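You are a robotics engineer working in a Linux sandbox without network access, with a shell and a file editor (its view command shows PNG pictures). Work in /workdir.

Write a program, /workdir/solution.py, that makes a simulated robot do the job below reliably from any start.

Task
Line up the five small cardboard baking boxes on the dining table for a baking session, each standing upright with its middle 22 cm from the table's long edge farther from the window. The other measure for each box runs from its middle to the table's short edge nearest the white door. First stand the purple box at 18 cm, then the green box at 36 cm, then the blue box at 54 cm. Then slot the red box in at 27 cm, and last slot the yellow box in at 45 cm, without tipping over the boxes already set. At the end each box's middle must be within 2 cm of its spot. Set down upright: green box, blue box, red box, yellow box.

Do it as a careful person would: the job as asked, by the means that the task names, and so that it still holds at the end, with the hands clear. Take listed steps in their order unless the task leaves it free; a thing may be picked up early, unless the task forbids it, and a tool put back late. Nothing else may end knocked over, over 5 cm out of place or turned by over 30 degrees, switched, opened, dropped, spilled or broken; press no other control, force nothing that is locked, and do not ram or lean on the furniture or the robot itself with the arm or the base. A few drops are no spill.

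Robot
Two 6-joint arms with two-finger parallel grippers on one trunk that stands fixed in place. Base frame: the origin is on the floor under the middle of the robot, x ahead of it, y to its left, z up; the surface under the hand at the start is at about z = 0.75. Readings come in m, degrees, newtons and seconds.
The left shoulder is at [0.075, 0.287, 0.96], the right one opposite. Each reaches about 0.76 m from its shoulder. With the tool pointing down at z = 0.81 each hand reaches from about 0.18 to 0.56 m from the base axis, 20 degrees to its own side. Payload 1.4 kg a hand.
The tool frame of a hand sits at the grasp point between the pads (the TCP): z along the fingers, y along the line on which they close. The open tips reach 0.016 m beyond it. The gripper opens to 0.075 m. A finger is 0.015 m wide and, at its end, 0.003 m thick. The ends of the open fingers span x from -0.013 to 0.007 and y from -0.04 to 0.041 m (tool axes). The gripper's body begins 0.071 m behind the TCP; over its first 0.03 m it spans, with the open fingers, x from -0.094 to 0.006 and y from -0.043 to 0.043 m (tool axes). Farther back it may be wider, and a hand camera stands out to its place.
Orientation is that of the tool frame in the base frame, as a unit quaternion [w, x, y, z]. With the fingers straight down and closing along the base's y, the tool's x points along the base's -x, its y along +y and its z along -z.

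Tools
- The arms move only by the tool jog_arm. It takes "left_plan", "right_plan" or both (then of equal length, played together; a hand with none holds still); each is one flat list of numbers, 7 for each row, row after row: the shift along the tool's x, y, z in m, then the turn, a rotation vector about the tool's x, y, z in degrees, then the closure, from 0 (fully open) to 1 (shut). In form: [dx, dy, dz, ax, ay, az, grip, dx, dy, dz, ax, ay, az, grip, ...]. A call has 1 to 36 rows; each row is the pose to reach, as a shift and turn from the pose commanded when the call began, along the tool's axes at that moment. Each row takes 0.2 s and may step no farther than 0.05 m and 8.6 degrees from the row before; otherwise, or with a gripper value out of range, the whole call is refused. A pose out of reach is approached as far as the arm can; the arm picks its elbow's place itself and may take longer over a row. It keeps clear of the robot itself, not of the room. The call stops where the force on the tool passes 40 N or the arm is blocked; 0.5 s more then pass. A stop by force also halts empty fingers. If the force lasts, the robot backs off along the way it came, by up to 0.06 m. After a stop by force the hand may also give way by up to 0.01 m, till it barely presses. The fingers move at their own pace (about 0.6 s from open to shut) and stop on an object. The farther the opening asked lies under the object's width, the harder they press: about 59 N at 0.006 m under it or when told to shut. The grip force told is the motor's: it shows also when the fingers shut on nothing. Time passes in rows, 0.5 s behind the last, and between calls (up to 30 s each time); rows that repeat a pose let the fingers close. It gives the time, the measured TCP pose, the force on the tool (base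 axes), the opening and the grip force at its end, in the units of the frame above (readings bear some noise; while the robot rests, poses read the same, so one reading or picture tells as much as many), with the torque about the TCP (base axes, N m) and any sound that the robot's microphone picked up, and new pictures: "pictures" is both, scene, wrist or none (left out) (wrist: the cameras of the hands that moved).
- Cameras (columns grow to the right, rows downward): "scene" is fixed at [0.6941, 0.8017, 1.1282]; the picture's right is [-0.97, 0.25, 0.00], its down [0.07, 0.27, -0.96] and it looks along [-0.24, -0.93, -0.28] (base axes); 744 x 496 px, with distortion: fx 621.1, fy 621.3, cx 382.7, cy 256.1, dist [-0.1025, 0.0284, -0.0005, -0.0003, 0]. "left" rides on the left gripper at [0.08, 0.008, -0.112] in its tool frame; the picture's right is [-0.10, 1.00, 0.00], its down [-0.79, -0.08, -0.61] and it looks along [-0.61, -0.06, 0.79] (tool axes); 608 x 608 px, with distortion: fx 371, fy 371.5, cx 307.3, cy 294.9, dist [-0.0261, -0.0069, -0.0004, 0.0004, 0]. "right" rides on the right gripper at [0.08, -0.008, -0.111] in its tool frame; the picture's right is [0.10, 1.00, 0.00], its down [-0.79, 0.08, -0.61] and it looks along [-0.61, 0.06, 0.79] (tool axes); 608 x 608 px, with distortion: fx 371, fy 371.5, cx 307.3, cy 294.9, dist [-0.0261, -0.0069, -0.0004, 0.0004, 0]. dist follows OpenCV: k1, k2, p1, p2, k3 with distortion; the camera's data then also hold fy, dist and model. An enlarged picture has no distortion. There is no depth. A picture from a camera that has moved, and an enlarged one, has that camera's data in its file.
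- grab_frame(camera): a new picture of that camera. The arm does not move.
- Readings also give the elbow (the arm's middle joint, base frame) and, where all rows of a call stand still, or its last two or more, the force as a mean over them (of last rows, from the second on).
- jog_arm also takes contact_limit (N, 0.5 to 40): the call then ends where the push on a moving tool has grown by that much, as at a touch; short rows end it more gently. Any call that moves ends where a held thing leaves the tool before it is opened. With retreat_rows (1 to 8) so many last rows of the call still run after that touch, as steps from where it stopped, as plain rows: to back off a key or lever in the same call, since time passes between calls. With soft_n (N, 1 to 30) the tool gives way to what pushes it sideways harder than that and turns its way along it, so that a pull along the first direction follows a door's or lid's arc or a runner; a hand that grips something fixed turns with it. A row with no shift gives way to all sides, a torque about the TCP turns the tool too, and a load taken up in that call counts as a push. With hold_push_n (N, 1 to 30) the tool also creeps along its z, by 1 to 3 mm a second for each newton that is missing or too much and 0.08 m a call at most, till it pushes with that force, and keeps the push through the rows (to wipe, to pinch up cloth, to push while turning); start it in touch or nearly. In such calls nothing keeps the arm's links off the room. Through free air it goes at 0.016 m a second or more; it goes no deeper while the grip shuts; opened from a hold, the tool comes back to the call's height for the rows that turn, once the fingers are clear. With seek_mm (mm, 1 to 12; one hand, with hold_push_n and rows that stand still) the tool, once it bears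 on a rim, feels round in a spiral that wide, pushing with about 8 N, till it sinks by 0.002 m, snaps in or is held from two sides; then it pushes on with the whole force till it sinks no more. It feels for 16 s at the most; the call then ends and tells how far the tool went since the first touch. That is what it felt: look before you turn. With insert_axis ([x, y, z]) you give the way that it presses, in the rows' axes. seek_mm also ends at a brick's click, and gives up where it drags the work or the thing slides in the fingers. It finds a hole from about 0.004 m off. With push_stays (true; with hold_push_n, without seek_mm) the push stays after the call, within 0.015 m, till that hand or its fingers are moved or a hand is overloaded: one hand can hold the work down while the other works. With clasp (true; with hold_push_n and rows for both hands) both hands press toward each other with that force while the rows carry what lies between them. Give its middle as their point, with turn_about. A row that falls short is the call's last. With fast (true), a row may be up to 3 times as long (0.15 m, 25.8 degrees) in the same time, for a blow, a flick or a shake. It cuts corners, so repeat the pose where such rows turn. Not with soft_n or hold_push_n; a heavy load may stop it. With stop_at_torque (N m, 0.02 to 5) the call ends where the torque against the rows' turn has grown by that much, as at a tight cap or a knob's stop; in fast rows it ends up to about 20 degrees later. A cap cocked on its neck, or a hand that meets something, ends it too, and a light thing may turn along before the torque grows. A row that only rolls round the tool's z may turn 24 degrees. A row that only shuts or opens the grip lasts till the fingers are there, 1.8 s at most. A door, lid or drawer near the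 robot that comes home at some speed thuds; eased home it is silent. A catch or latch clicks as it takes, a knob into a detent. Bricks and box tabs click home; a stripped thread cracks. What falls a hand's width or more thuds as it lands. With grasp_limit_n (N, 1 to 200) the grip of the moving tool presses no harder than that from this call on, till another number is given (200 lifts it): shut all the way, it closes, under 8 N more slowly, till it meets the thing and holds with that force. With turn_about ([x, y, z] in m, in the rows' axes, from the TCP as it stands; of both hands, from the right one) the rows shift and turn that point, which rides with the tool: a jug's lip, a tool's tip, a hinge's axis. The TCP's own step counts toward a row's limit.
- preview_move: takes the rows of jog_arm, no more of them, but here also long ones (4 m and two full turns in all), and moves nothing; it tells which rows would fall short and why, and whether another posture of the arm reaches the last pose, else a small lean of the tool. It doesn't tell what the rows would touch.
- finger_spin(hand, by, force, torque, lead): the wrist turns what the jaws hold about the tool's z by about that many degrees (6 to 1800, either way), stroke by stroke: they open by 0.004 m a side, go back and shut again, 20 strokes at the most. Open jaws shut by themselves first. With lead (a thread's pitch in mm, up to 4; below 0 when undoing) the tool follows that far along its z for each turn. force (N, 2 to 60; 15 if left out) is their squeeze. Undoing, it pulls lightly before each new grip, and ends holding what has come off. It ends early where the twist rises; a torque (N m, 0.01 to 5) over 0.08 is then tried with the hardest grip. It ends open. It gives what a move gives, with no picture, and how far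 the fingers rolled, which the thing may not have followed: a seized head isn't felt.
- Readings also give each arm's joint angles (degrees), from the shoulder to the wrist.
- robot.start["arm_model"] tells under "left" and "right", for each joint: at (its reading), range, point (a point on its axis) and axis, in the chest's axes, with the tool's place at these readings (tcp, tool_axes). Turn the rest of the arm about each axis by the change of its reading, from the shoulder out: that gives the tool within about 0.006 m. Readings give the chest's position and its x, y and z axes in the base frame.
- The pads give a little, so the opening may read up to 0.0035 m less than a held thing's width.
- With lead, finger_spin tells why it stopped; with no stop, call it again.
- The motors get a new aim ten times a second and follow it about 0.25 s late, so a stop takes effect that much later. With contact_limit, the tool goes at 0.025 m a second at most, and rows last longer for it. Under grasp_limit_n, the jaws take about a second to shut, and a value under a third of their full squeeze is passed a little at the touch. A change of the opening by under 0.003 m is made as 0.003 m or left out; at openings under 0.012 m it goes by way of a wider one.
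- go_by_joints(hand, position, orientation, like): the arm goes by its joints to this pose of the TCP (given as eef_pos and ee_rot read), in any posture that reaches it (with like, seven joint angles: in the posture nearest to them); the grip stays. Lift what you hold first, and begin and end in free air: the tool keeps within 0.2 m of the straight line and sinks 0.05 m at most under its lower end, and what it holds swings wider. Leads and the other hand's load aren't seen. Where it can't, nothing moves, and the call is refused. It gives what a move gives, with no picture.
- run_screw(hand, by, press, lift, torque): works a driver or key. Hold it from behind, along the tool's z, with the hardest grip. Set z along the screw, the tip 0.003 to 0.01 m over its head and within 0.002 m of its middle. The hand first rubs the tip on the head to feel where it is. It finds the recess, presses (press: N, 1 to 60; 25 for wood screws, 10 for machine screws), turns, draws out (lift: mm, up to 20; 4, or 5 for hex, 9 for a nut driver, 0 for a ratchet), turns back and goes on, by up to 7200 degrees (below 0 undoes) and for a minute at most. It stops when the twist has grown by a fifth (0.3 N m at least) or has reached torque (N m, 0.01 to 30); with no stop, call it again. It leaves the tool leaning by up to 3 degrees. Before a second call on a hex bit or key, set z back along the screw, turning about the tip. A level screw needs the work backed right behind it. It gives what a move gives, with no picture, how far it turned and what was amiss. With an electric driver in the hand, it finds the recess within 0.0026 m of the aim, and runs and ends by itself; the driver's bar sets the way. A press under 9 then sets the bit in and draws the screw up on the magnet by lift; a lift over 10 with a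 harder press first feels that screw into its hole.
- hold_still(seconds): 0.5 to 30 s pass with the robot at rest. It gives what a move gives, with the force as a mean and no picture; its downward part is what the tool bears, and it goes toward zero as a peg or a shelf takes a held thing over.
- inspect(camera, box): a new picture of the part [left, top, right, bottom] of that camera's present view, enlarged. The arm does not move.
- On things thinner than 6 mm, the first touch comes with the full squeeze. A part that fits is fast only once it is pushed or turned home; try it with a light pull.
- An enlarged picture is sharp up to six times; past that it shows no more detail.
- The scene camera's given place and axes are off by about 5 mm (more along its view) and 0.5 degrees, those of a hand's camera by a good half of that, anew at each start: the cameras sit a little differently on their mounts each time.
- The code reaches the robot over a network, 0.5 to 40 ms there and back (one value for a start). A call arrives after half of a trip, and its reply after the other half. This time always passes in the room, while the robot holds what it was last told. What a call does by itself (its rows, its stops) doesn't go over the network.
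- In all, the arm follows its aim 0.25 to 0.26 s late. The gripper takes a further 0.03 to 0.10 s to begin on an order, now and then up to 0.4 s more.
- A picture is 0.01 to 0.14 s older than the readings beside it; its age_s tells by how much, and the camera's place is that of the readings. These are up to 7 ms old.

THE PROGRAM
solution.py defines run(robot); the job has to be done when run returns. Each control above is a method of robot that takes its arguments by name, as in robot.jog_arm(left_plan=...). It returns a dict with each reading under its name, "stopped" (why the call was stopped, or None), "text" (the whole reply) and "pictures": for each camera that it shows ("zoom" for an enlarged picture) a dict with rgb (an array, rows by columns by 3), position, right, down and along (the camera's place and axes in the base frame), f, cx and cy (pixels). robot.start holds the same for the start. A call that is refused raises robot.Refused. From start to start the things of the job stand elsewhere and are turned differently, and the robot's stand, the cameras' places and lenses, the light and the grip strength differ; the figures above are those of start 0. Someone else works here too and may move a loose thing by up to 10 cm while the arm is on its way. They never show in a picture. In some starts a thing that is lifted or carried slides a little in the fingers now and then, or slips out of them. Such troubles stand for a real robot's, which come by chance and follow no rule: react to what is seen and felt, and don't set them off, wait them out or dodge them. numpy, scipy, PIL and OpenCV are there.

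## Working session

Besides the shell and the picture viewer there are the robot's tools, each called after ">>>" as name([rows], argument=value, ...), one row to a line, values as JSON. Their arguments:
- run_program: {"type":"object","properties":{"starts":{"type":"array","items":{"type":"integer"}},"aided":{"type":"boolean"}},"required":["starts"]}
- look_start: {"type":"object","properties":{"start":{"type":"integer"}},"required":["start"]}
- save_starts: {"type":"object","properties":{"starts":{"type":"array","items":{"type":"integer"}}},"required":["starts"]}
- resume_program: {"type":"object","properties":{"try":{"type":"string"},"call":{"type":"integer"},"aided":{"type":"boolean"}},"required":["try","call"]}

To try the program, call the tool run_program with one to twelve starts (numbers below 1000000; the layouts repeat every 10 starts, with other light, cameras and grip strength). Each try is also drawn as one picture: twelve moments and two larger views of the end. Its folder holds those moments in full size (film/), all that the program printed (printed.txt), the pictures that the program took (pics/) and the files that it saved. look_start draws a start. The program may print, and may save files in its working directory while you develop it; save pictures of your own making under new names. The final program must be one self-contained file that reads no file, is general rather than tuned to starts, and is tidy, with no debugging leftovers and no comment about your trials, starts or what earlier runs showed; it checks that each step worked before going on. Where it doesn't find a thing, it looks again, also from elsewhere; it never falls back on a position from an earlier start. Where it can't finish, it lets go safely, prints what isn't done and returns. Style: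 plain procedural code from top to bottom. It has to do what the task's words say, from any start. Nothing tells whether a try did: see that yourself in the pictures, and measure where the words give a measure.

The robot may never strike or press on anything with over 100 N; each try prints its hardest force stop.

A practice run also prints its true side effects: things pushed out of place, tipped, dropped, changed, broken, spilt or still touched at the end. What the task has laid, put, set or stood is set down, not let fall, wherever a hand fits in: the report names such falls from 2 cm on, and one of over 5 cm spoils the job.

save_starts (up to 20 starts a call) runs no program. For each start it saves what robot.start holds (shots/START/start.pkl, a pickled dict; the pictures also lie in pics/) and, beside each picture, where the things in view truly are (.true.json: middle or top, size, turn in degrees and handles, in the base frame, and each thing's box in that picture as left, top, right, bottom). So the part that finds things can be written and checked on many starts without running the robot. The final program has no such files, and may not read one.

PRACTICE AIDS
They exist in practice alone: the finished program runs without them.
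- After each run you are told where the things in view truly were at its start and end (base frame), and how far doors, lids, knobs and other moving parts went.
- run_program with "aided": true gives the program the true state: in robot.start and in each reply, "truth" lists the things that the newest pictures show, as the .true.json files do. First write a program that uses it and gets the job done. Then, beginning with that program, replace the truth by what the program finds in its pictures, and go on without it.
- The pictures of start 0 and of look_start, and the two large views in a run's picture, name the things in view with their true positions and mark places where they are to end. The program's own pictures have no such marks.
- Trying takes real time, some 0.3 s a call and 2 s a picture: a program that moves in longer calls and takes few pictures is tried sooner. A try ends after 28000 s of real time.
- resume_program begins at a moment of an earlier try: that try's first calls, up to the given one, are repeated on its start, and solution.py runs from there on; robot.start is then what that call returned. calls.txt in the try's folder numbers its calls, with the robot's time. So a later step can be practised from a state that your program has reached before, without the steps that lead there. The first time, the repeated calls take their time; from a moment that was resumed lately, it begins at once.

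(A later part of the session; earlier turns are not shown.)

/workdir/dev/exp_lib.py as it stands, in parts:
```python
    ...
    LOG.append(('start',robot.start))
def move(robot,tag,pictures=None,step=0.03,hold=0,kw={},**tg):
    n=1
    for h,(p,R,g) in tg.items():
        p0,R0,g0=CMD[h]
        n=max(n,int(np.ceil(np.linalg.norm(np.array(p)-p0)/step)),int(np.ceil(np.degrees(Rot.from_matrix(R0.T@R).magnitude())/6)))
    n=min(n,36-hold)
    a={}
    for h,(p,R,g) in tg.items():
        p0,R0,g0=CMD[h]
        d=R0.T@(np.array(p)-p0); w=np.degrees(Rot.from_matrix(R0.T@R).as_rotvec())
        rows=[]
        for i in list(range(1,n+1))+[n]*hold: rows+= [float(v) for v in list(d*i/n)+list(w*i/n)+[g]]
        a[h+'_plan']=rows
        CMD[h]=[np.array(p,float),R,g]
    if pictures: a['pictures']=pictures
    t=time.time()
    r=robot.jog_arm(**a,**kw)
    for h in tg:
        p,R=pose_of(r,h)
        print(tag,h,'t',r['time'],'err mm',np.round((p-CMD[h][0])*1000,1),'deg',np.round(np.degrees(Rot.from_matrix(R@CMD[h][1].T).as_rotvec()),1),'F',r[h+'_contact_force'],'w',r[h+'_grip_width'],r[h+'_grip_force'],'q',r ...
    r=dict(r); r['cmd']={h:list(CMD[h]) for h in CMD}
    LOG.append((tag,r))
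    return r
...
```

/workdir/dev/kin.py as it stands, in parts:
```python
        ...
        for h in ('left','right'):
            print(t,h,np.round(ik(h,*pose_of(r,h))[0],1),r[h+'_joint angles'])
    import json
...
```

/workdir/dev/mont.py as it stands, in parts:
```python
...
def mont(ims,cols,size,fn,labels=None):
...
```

View /workdir/dev/m1.png

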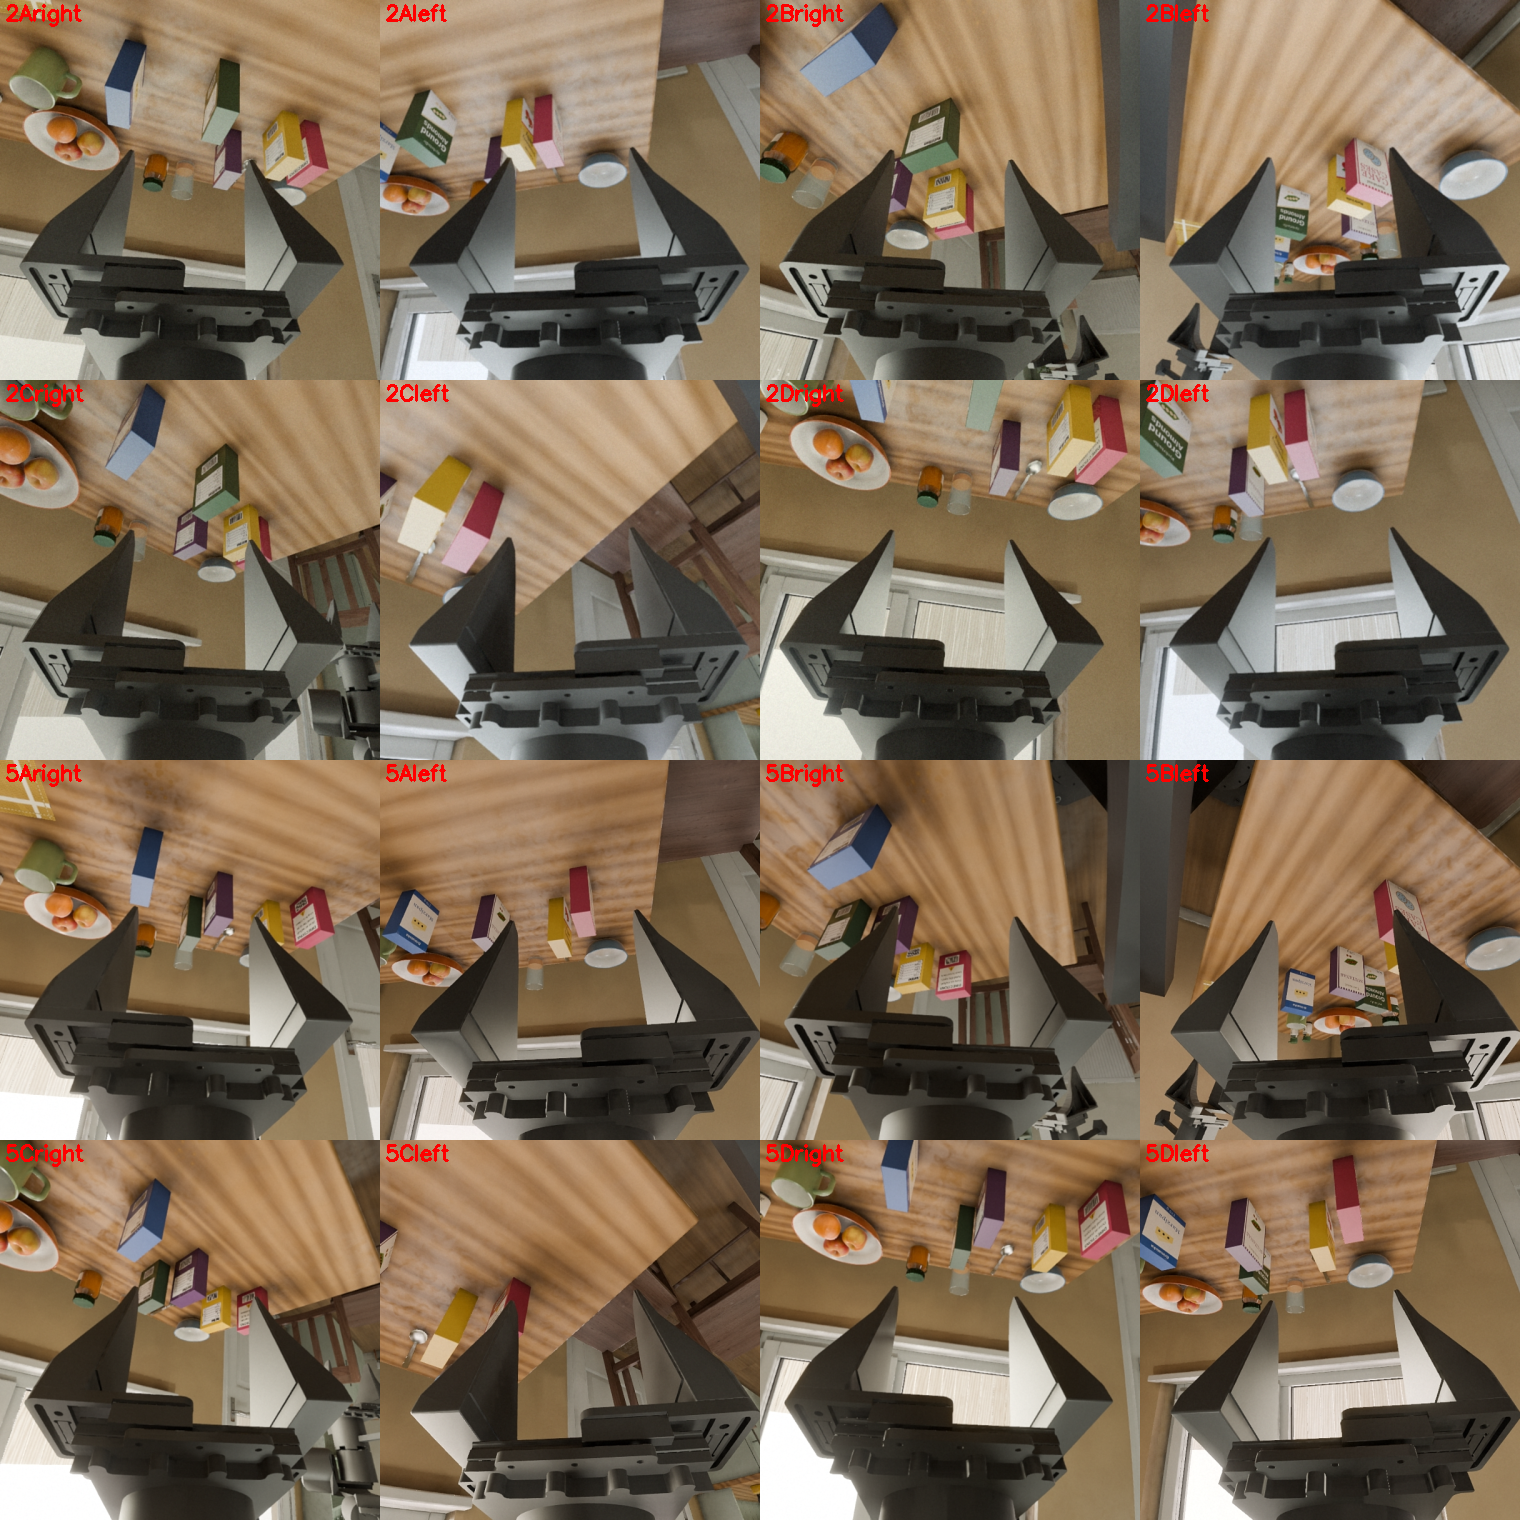

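```bash
cd /workdir/dev; cat > p1_geom.py <<'EOF'
import itertools

import cv2
import numpy as np
from scipy.spatial.transform import Rotation

HALF = np.array([0.045, 0.02, 0.065])   # half a box: width, thickness, height
TABLE_Z = 0.75
SIDE = {"left": 1.0, "right": -1.0}
CORNERS = np.array(list(itertools.product((-1, 1), repeat=3))) * HALF
DEG = np.pi / 180


# ---------------------------------------------------------------- poses (4 x 4 matrices)

def pose(position, rotation=np.eye(3)):
    result = np.eye(4)
    result[:3, :3] = rotation
    result[:3, 3] = position
    return result


def turn(vector):
    return Rotation.from_rotvec(vector).as_matrix()


def apply(frame, points):
    return np.asarray(points) @ frame[:3, :3].T + frame[:3, 3]


def unapply(frame, points):
    return (np.asarray(points) - frame[:3, 3]) @ frame[:3, :3]


def nudged(frame, step):
    """The frame shifted by step[:3] and turned about its origin by step[3:], in base axes."""
    return pose(frame[:3, 3] + step[:3], turn(step[3:]) @ frame[:3, :3])


def difference(frame, origin):
    """The step that takes origin to frame."""
    rotation = Rotation.from_matrix(frame[:3, :3] @ origin[:3, :3].T)
    return np.r_[frame[:3, 3] - origin[:3, 3], rotation.as_rotvec()]


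def standing(x, y, yaw=0.0):
    return pose([x, y, TABLE_Z + HALF[2]], turn([0, 0, yaw]))


def tool_axes(yaw, pitch):
    """Fingers down, then leaned away from the robot by pitch and turned about the vertical by yaw."""
    return turn([0, 0, yaw]) @ turn([0, -pitch, 0]) @ np.diag([-1.0, 1.0, -1.0])


def read_tool(reply, hand):
    w, x, y, z = reply[hand + "_ee_rot"]
    return pose(reply[hand + "_eef_pos"], Rotation.from_quat([x, y, z, w]).as_matrix())
EOF
cat > p2_view.py <<'EOF'


# ---------------------------------------------------------------- pictures

def finger_outline(opening, side):
    """Corners of one wedge-shaped finger in the tool frame."""
    sections = [(0.016, -0.010, 0.003), (-0.04, -0.055, 0.022), (-0.071, -0.094, 0.026)]
    return np.array([[x, side * (opening / 2 + y), z]
                     for z, front, thickness in sections for x in (front, 0.007) for y in (0, thickness)])


def to_pixels(view, local):
    depth = np.maximum(local[..., 2:], 0.01)
    return local[..., :2] / depth * view["focal"] + view["centre"]


def project(view, points):
    return to_pixels(view, unapply(view["pose"], points))


def paint(view, image, local_points, value):
    hull = cv2.convexHull(np.clip(to_pixels(view, local_points), -5000, 5000).astype(np.float32))
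    cv2.fillConvexPoly(image, np.round(hull).astype(np.int32), value)


def sample(image, pixels):
    flat = pixels.reshape(-1, pixels.shape[-2], 2).astype(np.float32)
    found = cv2.remap(image, flat[..., 0], flat[..., 1], cv2.INTER_LINEAR, borderMode=cv2.BORDER_CONSTANT)
    return found.reshape(pixels.shape[:-1] + image.shape[2:])


def make_view(reply, hand):
    """A hand camera's picture without distortion, with the part that the gripper leaves free."""
    picture = reply["pictures"][hand]
    focal = np.array([picture["f"], picture.get("fy", picture["f"])])
    centre = np.array([picture["cx"], picture["cy"]])
    matrix = np.array([[focal[0], 0, centre[0]], [0, focal[1], centre[1]], [0, 0, 1]])
    rgb = cv2.undistort(np.asarray(picture["rgb"], np.uint8), matrix, np.array(picture.get("dist", np.zeros(5)), float))
    axes = Rotation.from_matrix(np.array([picture["right"], picture["down"], picture["along"]]).T).as_matrix()
    camera = pose(picture["position"], axes)
    tool = read_tool(reply, hand)
    view = {"hand": hand, "rgb": rgb, "focal": focal, "centre": centre, "pose": camera, "read": camera,
            "tool": tool, "mount": np.linalg.inv(tool) @ camera}

    free = np.ones(rgb.shape[:2], np.uint8)
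    body = np.array(list(itertools.product((-0.094, 0.007), (-0.065, 0.065), (-0.058, -0.09))))
    for part in [body] + [finger_outline(reply[hand + "_grip_width"], side) for side in (-1, 1)]:
        paint(view, free, unapply(view["mount"], part), 0)
    free[int(0.75 * len(free)):] = 0
    free = cv2.erode(free, np.ones((17, 17), np.uint8))
    free[:2], free[:, :2], free[:, -2:] = 0, 0, 0
    view["free"] = free.astype(np.float32)

    lab = cv2.cvtColor(rgb.astype(np.float32) / 255, cv2.COLOR_RGB2Lab)
    view["lab"] = cv2.GaussianBlur(lab, (0, 0), 0.6)
    return view
EOF
cat > p4_fit.py <<'EOF'


# ---------------------------------------------------------------- fitting boxes, table and cameras to edges

def hidden(view, points, blockers, margin=0.0):
    """Which points lie behind one of the boxes, seen from the camera."""
    result = np.zeros(points.shape[:-1], bool)
    for frame in blockers:
        eye = unapply(frame, view["pose"][:3, 3])
        ray = unapply(frame, points) - eye
        ray = np.where(np.abs(ray) < 1e-9, 1e-9, ray)
        near, far = (-HALF - margin - eye) / ray, (HALF + margin - eye) / ray
        enter, leave = np.minimum(near, far).max(-1), np.maximum(near, far).min(-1)
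        result |= (enter < leave) & (enter < 1) & (leave > 0)
    return result


def box_edges(view, frame):
    """End points (box frame) of the edges that face the camera, without those of faces seen edge-on."""
    eye = unapply(frame, view["pose"][:3, 3])
    scale = view["focal"][0] / (eye @ eye)
    edges = []
    for along in range(3):
        a, b = [axis for axis in range(3) if axis != along]
        for sign_a, sign_b in itertools.product((-1, 1), repeat=2):
            width_a = (sign_a * eye[a] - HALF[a]) * 2 * HALF[b] * scale
            width_b = (sign_b * eye[b] - HALF[b]) * 2 * HALF[a] * scale
            if max(width_a, width_b) < 4 or 0 < min(width_a, width_b) < 4:
                continue
            ends = np.zeros((2, 3))
            ends[:, a], ends[:, b] = sign_a * HALF[a], sign_b * HALF[b]
            ends[:, along] = -HALF[along] + 0.004, HALF[along] - 0.004
            edges.append(ends)
    return edges


def cut(edges, length):
    """Cuts edges into short pieces, each as a row of points."""
    pieces = []
    for start, end in edges:
        count = max(2, round(np.linalg.norm(end - start) / length))
        steps = (np.arange(count * 10) + 0.5) / (count * 10)
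        pieces.append((start + steps[:, None] * (end - start)).reshape(count, 10, 3))
    return np.concatenate(pieces)


def find_edges(view, body, pieces, blockers, reach):
    """Looks for a colour step within reach pixels of each piece of edge. Returns the marks that it finds."""
    points = apply(body["pose"], pieces)
    pixels = project(view, points)
    seen = (sample(view["free"], pixels) > 0.99) & ~hidden(view, points, blockers, 0.002)
    seen &= unapply(view["pose"], points)[..., 2] > 0.03
    keep = seen.sum(1) >= 6
    marks = {"view": view, "body": body, "tried": int(keep.sum()),
             "point": np.zeros((0, 3)), "normal": np.zeros((0, 2)), "place": np.zeros(0)}
    if not keep.any():
        return marks
    pieces, pixels, weight = pieces[keep], pixels[keep], seen[keep] / seen[keep].sum(1, keepdims=True)
    tangent = pixels[:, -1] - pixels[:, 0]
    normal = tangent[:, ::-1] * [1, -1] / np.linalg.norm(tangent, axis=1, keepdims=True)
    offsets = np.arange(-reach - 1.5, reach + 1.6, 0.5)
    across = pixels[:, :, None] + offsets[:, None] * normal[:, None, None]
    profile = np.einsum("ps,psoc->poc", weight, sample(view["lab"], across))
    slope = np.linalg.norm(profile[:, 4:] - profile[:, :-4], axis=2)
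    before, middle, after, offsets = slope[:, :-2], slope[:, 1:-1], slope[:, 2:], offsets[3:-3]
    peak = (middle >= before) & (middle > after) & (middle > 2.0)
    score = peak * np.minimum(middle, 12) * np.exp(-0.5 * (offsets / (0.7 * reach)) ** 2)
    rows, best = np.arange(len(score)), score.argmax(1)
    before, middle, after = before[rows, best], middle[rows, best], after[rows, best]
    shift = offsets[best] + 0.25 * (after - before) / np.maximum(2 * middle - before - after, 1e-6)
    found = score.max(1) > 0
    point = np.einsum("ps,psc->pc", weight, pieces)
    place = (project(view, apply(body["pose"], point)) * normal).sum(1) + shift
    marks.update(point=point[found], normal=normal[found], place=place[found])
    return marks


def misfit(marks):
    pixels = project(marks["view"], apply(marks["body"]["pose"], marks["point"]))
    return (pixels * marks["normal"]).sum(1) - marks["place"]


def adjust(all_marks, items, tolerance):
    """Robust least squares for the poses of the items (views, boxes, table), each with its prior."""
    slot = {id(item): slice(6 * i, 6 * i + 6) for i, item in enumerate(items)}
    for _ in range(6):
        normal_matrix, gradient = np.zeros((6 * len(items),) * 2), np.zeros(6 * len(items))
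        for item in items:
            part = slot[id(item)]
            normal_matrix[part, part] += item["trust"]
            gradient[part] += item["trust"] @ difference(item["pose"], item["prior"])
        for marks in all_marks:
            view, body = marks["view"], marks["body"]
            points = apply(body["pose"], marks["point"])
            local = unapply(view["pose"], points)
            sideways = marks["normal"] * view["focal"] / local[:, 2:]
            pull = np.c_[sideways, -(sideways * local[:, :2]).sum(1) / local[:, 2]] @ view["pose"][:3, :3].T
            jacobian = np.zeros((len(points), len(gradient)))
            for item, sign in ((body, 1), (view, -1)):
                if id(item) in slot:
                    jacobian[:, slot[id(item)]] = sign * np.c_[pull, np.cross(points - item["pose"][:3, 3], pull)]
            error = misfit(marks)
            weight = 1 / (1 + (error / tolerance) ** 2) ** 2 / max(tolerance, 0.7) ** 2
            normal_matrix += jacobian.T @ (jacobian * weight[:, None])
            gradient += jacobian.T @ (weight * error)
        step = -np.linalg.solve(normal_matrix, gradient)
        for item in items:
            item["pose"] = nudged(item["pose"], step[slot[id(item)]])
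    covariance = np.linalg.inv(normal_matrix)
    for item in items:
        item["spread"] = np.sqrt(np.diag(covariance)[slot[id(item)]])


def trust(metres, degrees):
    spread = np.r_[np.broadcast_to(metres, 3), np.broadcast_to(degrees, 3) * DEG]
    return np.diag(1 / spread ** 2)
EOF
cat > data.py <<'EOF'
import pickle, json, glob, numpy as np
NAMES={'sultanas box':'purple','ground almonds box':'green','marzipan box':'blue','cake cases box':'red','strawberry jelly box':'yellow'}
TAB={0:(.595,-.325),1:(.595,-.225),2:(.495,-.275),3:(.545,-.325),4:(.545,-.225),5:(.595,-.275),6:(.545,-.275),7:(.545,-.225),8:(.595,-.275),9:(.545,-.275)}
def layout(s):
    th={}
    for c in ['scene','left','right']:
        for t in json.load(open(f'/workdir/shots/{s%10}/pics/000_{c}.true.json'))['things']: th[t['name']]=t
    return {NAMES[n]:th[n]['centre'] for n in NAMES},(TAB[s%10][0]-.375,TAB[s%10][1]+.625)
def logs():
    yield 0,pickle.load(open('/workdir/runs/002_start0/log.pkl','rb'))
    for s in range(1,11): yield s,pickle.load(open(f'/workdir/runs/003_start{s}/log.pkl','rb'))
def draw(V,view,frames,marks=(),scale=1):
    import cv2
    im=view['rgb'].copy()
    if scale!=1: im=cv2.resize(im,None,fx=scale,fy=scale)
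    im[cv2.resize(view['free'],im.shape[1::-1])<.5]//=2
    for f in frames:
        for e in V.box_edges(view,f):
            p=(V.project(view,V.apply(f,e))+.5)*scale-.5
            if np.abs(p).max()<3000: cv2.line(im,*[tuple(np.round(q*16).astype(int)) for q in p],(0,255,255),1,cv2.LINE_AA,4)
    for m in marks:
        if m['view'] is not view or not len(m['place']): continue
        e=V.misfit(m); p=V.project(view,V.apply(m['body']['pose'],m['point']))-m['normal']*e[:,None]
        for q,k in zip((p+.5)*scale-.5,e): cv2.circle(im,tuple(np.round(q).astype(int)),2,(0,255,0) if abs(k)<1 else (255,0,0),-1)
    return im
EOF
cat p1_geom.py p2_view.py p4_fit.py > vis.py
cat > boot.py <<'EOF'
import vis as V, numpy as np, cv2, pickle, itertools
from data import *; from mont import *
HUE={'purple':(305,40),'green':(95,40),'blue':(218,25),'red':(345,13),'yellow':(47,8)}
def maps(view):
    hsv=cv2.cvtColor(cv2.GaussianBlur(view['rgb'],(0,0),1).astype(np.float32)/255,cv2.COLOR_RGB2HSV)
    return {k:((np.abs((hsv[...,0]-h+180)%360-180)<w)&(hsv[...,1]>(.6 if k=='yellow' else .15))).astype(np.float32)*view['free'] for k,(h,w) in HUE.items()}
g=np.linspace(-.9,.9,6)
pts=np.array([[-1,a,b] for a in g for b in g]+[[a,b,1] for a in g for b in g])*V.HALF
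out=[];ims=[];lb=[]
for s,L in logs():
    lay,tab=layout(s)
    for tag,r in L:
        for h in ('left','right'):
            if h not in r['pictures']: continue
            v=V.make_view(r,h); M=maps(v)
            fr={k:V.standing(*c[:2]) for k,c in lay.items()}
            best=(-1,None)
            for st,n in ((1.5,5),(0.5,2)):
                base=v['pose']
                W=np.array(list(itertools.product(np.arange(-n,n+1)*st,repeat=3)))*V.DEG
                Rs=V.Rotation.from_rotvec(W).as_matrix()@base[:3,:3]
                sc=-0.0001*(W**2).sum(1)/V.DEG**2*100
                for k in fr:
                    P=V.apply(fr[k],pts)-base[:3,3]
                    sc=sc+V.sample(M[k],V.to_pixels(v,P@Rs)).sum(1)
                v['pose']=V.pose(base[:3,3],Rs[sc.argmax()])
            v['prior']=v['read']; v['trust']=V.trust(0.012,4)
            B={k:{'pose':f} for k,f in fr.items()}
            for reach,tol in ((8,4),(6,3),(4,1.5),(3,1),(2,.8)):
                ms=[V.find_edges(v,B[k],V.cut(V.box_edges(v,fr[k]),0.022),[fr[j] for j in fr if j!=k],reach) for k in fr]
                V.adjust(ms,[v],tol)
            e=np.concatenate([V.misfit(m) for m in ms]); tried=sum(m['tried'] for m in ms)
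            good=(np.abs(e)<1).sum()
            dt=V.difference(v['pose']@np.linalg.inv(v['mount']),v['tool']); dc=V.difference(v['pose'],v['read'])
            out.append(dict(s=s,tag=tag,h=h,pose=v['pose'],good=good,tried=tried,dt=dt,dc=dc,q=r[h+'_joint angles'],spread=v['spread'],tool=v['tool'],mount=v['mount']))
            if s in (1,4): print(s,tag,h,good,tried,'tcp',np.round(dt[:3]*1000),'cam',np.round(dc[:3]*1000),np.round(dt[3:]/V.DEG,1),'rms %.2f'%np.sqrt(np.mean(e[np.abs(e)<1.5]**2)))
            if s==1 and tag in 'ABEG': ims.append(draw(V,v,[],ms)[:460]); lb.append(tag+h)
pickle.dump(out,open('boot.pkl','wb'))
mont(ims[:6],3,(560,424),'m1.png',lb)
print(np.percentile([o['good']/max(o['tried'],1) for o in out],[1,5,10,25,50,75]))
EOF
time python3 boot.py
```

```text
1 start left 39 41 tcp [ 2. -0. -2.] cam [ 0.  1. -3.] [-0.6 -1.1 -0.2] rms 0.42
1 start right 13 55 tcp [18.  2. 16.] cam [ 5. -4.  5.] [ 6.7 -6.8 -4.1] rms 0.55
1 A left 44 140 tcp [ 7. -7. 14.] cam [ 5. -3.  9.] [ 2.6 -3.  -3.4] rms 0.80
1 A right 86 95 tcp [-5.  0.  1.] cam [-3. -3.  4.] [0.4 1.5 1.1] rms 0.37
1 B left 105 109 tcp [ 3. -5.  1.] cam [ 2. -4. -1.] [-0.4 -1.5 -0.7] rms 0.36
1 B right 104 119 tcp [-3. -2.  3.] cam [-1. -4.  2.] [0.9 0.8 0.8] rms 0.39
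1 C left 33 59 tcp [-0.  2.  3.] cam [-2.  5.  4.] [-2.9 -1.5  1.3] rms 0.63
1 C right 116 128 tcp [-3. -2.  2.] cam [-2. -5.  1.] [1.1 0.2 1.1] rms 0.36
1 D left 150 159 tcp [ 2. -3.  3.] cam [ 1. -2.  1.] [ 0.1 -0.8 -0.8] rms 0.38
1 D right 128 152 tcp [-6. -1.  0.] cam [-4. -3.  4.] [-0.2  1.6  1. ] rms 0.44
1 E left 9 38 tcp [ 9.  6. 17.] cam [6. 2. 3.] [-6.  -5.   2.8] rms 0.37
1 E right 23 92 tcp [2. 6. 6.] cam [2. 3. 7.] [-1.8  0.1  1.5] rms 0.75
1 F left 15 55 tcp [ 3. 11. 20.] cam [0. 0. 8.] [-5.7 -4.3  5.1] rms 0.43
1 F right 23 78 tcp [-12.   1.   4.] cam [-13.  -1.   2.] [-1.1 -1.3  1.5] rms 0.76
1 G left 75 132 tcp [ 1.  3. 14.] cam [ 1.  5. 11.] [-0.2 -1.2 -0.8] rms 0.57
1 G right 14 120 tcp [ 8.  1. 25.] cam [ 0. -8. 11.] [ 3.2 -6.9  2.7] rms 0.63
4 start left 15 66 tcp [21. -2. 16.] cam [7. 1. 5.] [ 2.2 -7.8 -4.6] rms 0.57
4 start right 51 53 tcp [ 2.  2. -3.] cam [ 2.  8. -2.] [-1.   0.2 -2.9] rms 0.31
4 A left 144 152 tcp [ 1. -6.  3.] cam [ 0. -2.  1.] [-0.2 -1.2 -2.2] rms 0.44
4 A right 124 132 tcp [-0.  3. -2.] cam [-0.  8. -1.] [ 0.5  0.7 -2.7] rms 0.38
4 B left 94 107 tcp [ 0. -4.  2.] cam [ 0. -1. -1.] [-0.8 -2.5 -2.2] rms 0.48
4 B right 138 140 tcp [-5.  3. -1.] cam [-7.  5.  0.] [ 0.2  1.5 -2.7] rms 0.39
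4 C left 45 50 tcp [-1. -2.  1.] cam [-4.  2.  1.] [-0.9 -0.6 -2. ] rms 0.30
4 C right 105 114 tcp [-4.  5. -1.] cam [-5.  7.  0.] [ 1.   1.7 -2.4] rms 0.33
4 D left 91 105 tcp [-1. -8.  4.] cam [-1. -3.  1.] [ 0.4 -1.2 -2.3] rms 0.54
4 D right 93 100 tcp [ 0.  2. -2.] cam [ 0.  8. -2.] [ 0.5  0.3 -2.5] rms 0.39
4 E left 19 49 tcp [ 1.  0. 32.] cam [ 0.  5. 23.] [-1.4 -3.5 -1.7] rms 0.56
4 E right 11 47 tcp [ 3.  9. 20.] cam [2. 0. 7.] [-5.1 -6.1  4.2] rms 0.57
4 F left 5 23 tcp [ 0.  2. 13.] cam [-0.  5.  7.] [ 1.9 -3.1 -1.4] rms 0.03
4 F right 27 68 tcp [ 1.  0. -3.] cam [ 1.  0. -2.] [ 1.9  0.4 -0.7] rms 0.73
4 G left 49 100 tcp [ 0. -3. 18.] cam [ 0.  1. 15.] [ 0.6 -1.1 -2. ] rms 0.63
4 G right 42 92 tcp [ 0. -1. -1.] cam [-0.  3. -2.] [ 1.4 -0.4 -3.2] rms 0.70
[0.08875    0.16441887 0.22818182 0.31190476 0.64100568 0.92846804]
real	0m12.822s
user	0m13.183s
sys	0m0.640s
```

View /workdir/dev/m1.png

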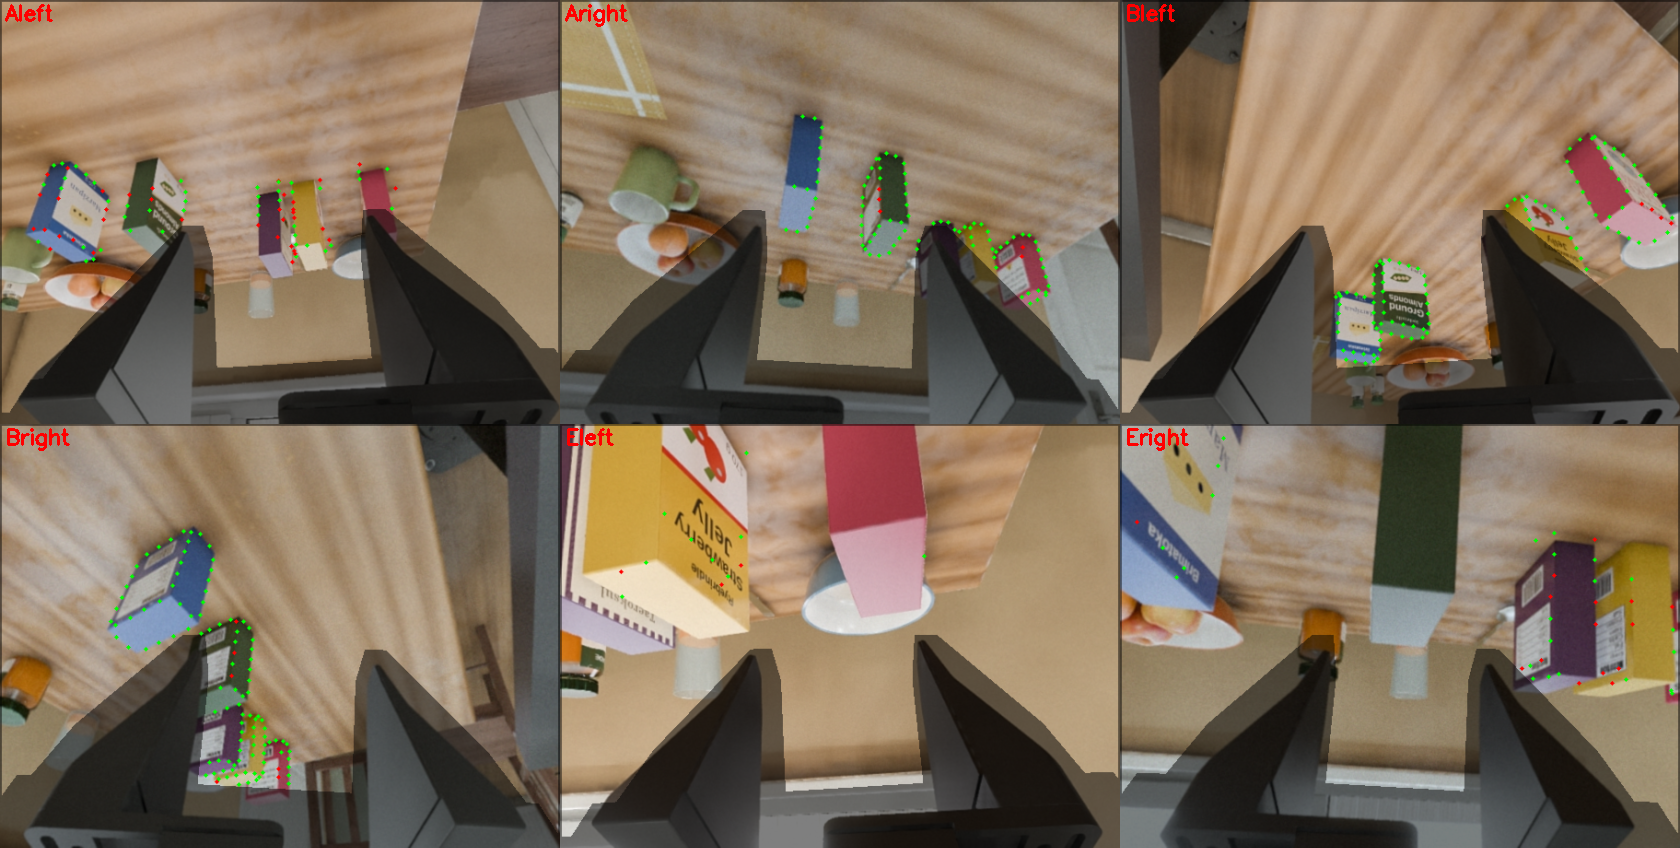

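```bash
cd /workdir/dev; cat > cols.py <<'EOF'
import vis as V, numpy as np, cv2, pickle
from data import *
out=pickle.load(open('boot.pkl','rb'))
D={(o['s'],o['tag'],o['h']):o for o in out if o['good']>0.78*o['tried'] and o['good']>30}
print(len(D),len(out))
rng=np.random.default_rng(0)
def feat(v):
    rgb=cv2.GaussianBlur(v['rgb'].astype(np.float32),(0,0),1.0)
    lg=np.log(rgb+10)
    f=np.dstack([lg[...,0]-lg[...,1],lg[...,2]-lg[...,1],lg.mean(2)])
    up=f[:260:3,::3][v['free'][:260:3,::3]>0]
    wood=(up[:,0]>0.1)&(up[:,0]<0.45)&(up[:,1]<-0.1)&(up[:,1]>-0.6)
    ref=np.median(up[wood],0)
    return f-ref,ref
S={};refs=[]
for s,L in logs():
    lay,tab=layout(s)
    for tag,r in L:
        for h in ('left','right'):
            if (s,tag,h) not in D: continue
            v=V.make_view(r,h); v['pose']=D[s,tag,h]['pose']; f,ref=feat(v); refs.append(ref)
            fr={k:V.standing(*c[:2]) for k,c in lay.items()}
            bg=v['free'].copy()
            for k in fr:
                V.paint(v,bg,V.unapply(v['pose'],V.apply(fr[k],V.CORNERS*1.1)),0)
                eye=V.unapply(fr[k],v['pose'][:3,3])
                for name,ax,sg in (('side',0,-1),('top',2,1),('back',1,-1),('front',1,1)):
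                    if (sg*eye[ax]-V.HALF[ax])/np.linalg.norm(eye)<0.15: continue
                    P=rng.uniform(-1,1,(1,60,3))*(V.HALF-0.005); P[...,ax]=sg*V.HALF[ax]; P=V.apply(fr[k],P)
                    px=V.project(v,P); ok=(V.sample(v['free'],px)>.99)&~V.hidden(v,P,[fr[j] for j in fr if j!=k],0.004)
                    S.setdefault((k,name),[]).append(V.sample(f,px)[ok])
            b=f[bg>0]; S.setdefault(('bg',''),[]).append(b[rng.integers(len(b),size=1500)])
S={k:np.concatenate(x) for k,x in S.items()}
pickle.dump(S,open('cols.pkl','wb'))
print(np.percentile(refs,[0,10,50,90,100],axis=0).round(2))
C={'purple':(200,0,255),'green':(0,200,0),'blue':(0,90,255),'red':(255,0,0),'yellow':(230,200,0),'bg':(150,150,150)}
ims=[]
for faces in (('side',),('top',),('back','front')):
    im=np.full((520,520,3),255,np.uint8)
    for (k,n),x in sorted(S.items(),key=lambda a:a[0][0]!='bg'):
        if k=='bg' or n in faces:
            u=np.clip((x[:,0]+1)*220,0,519).astype(int); w=np.clip((1.2-x[:,1])*200,0,519).astype(int); im[w,u]=C[k]
    ims.append(im)
cv2.imwrite('m1.png',np.hstack(ims)[:,:,::-1])
for k,x in S.items():
    if k[1] in('side','top'): print(k,len(x),np.median(x,0).round(2),x.std(0).round(2))
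EOF
python3 cols.py
```

```text
82 178
[[ 0.13 -0.42  4.57]
 [ 0.14 -0.38  4.7 ]
 [ 0.18 -0.29  4.87]
 [ 0.25 -0.19  5.08]
 [ 0.28 -0.16  5.2 ]]
('purple', 'side') 4051 [ 0.21  0.51 -0.75] [0.05 0.1  0.16]
('purple', 'top') 3753 [-0.07  0.41  0.12] [0.07 0.1  0.17]
('green', 'side') 3580 [-0.3  -0.13 -0.99] [0.07 0.08 0.21]
('green', 'top') 3556 [-0.27  0.19  0.12] [0.06 0.07 0.19]
('blue', 'side') 2799 [-0.44  0.59 -0.66] [0.07 0.07 0.17]
('blue', 'top') 3128 [-0.29  0.42  0.23] [0.07 0.1  0.14]
('red', 'side') 3382 [ 0.73  0.4  -0.56] [0.07 0.08 0.16]
('red', 'top') 2864 [0.15 0.35 0.2 ] [0.11 0.07 0.13]
('yellow', 'side') 3747 [ 0.06 -0.98 -0.34] [0.04 0.3  0.21]
('yellow', 'top') 3310 [-0.11  0.09  0.36] [0.02 0.09 0.13]
```

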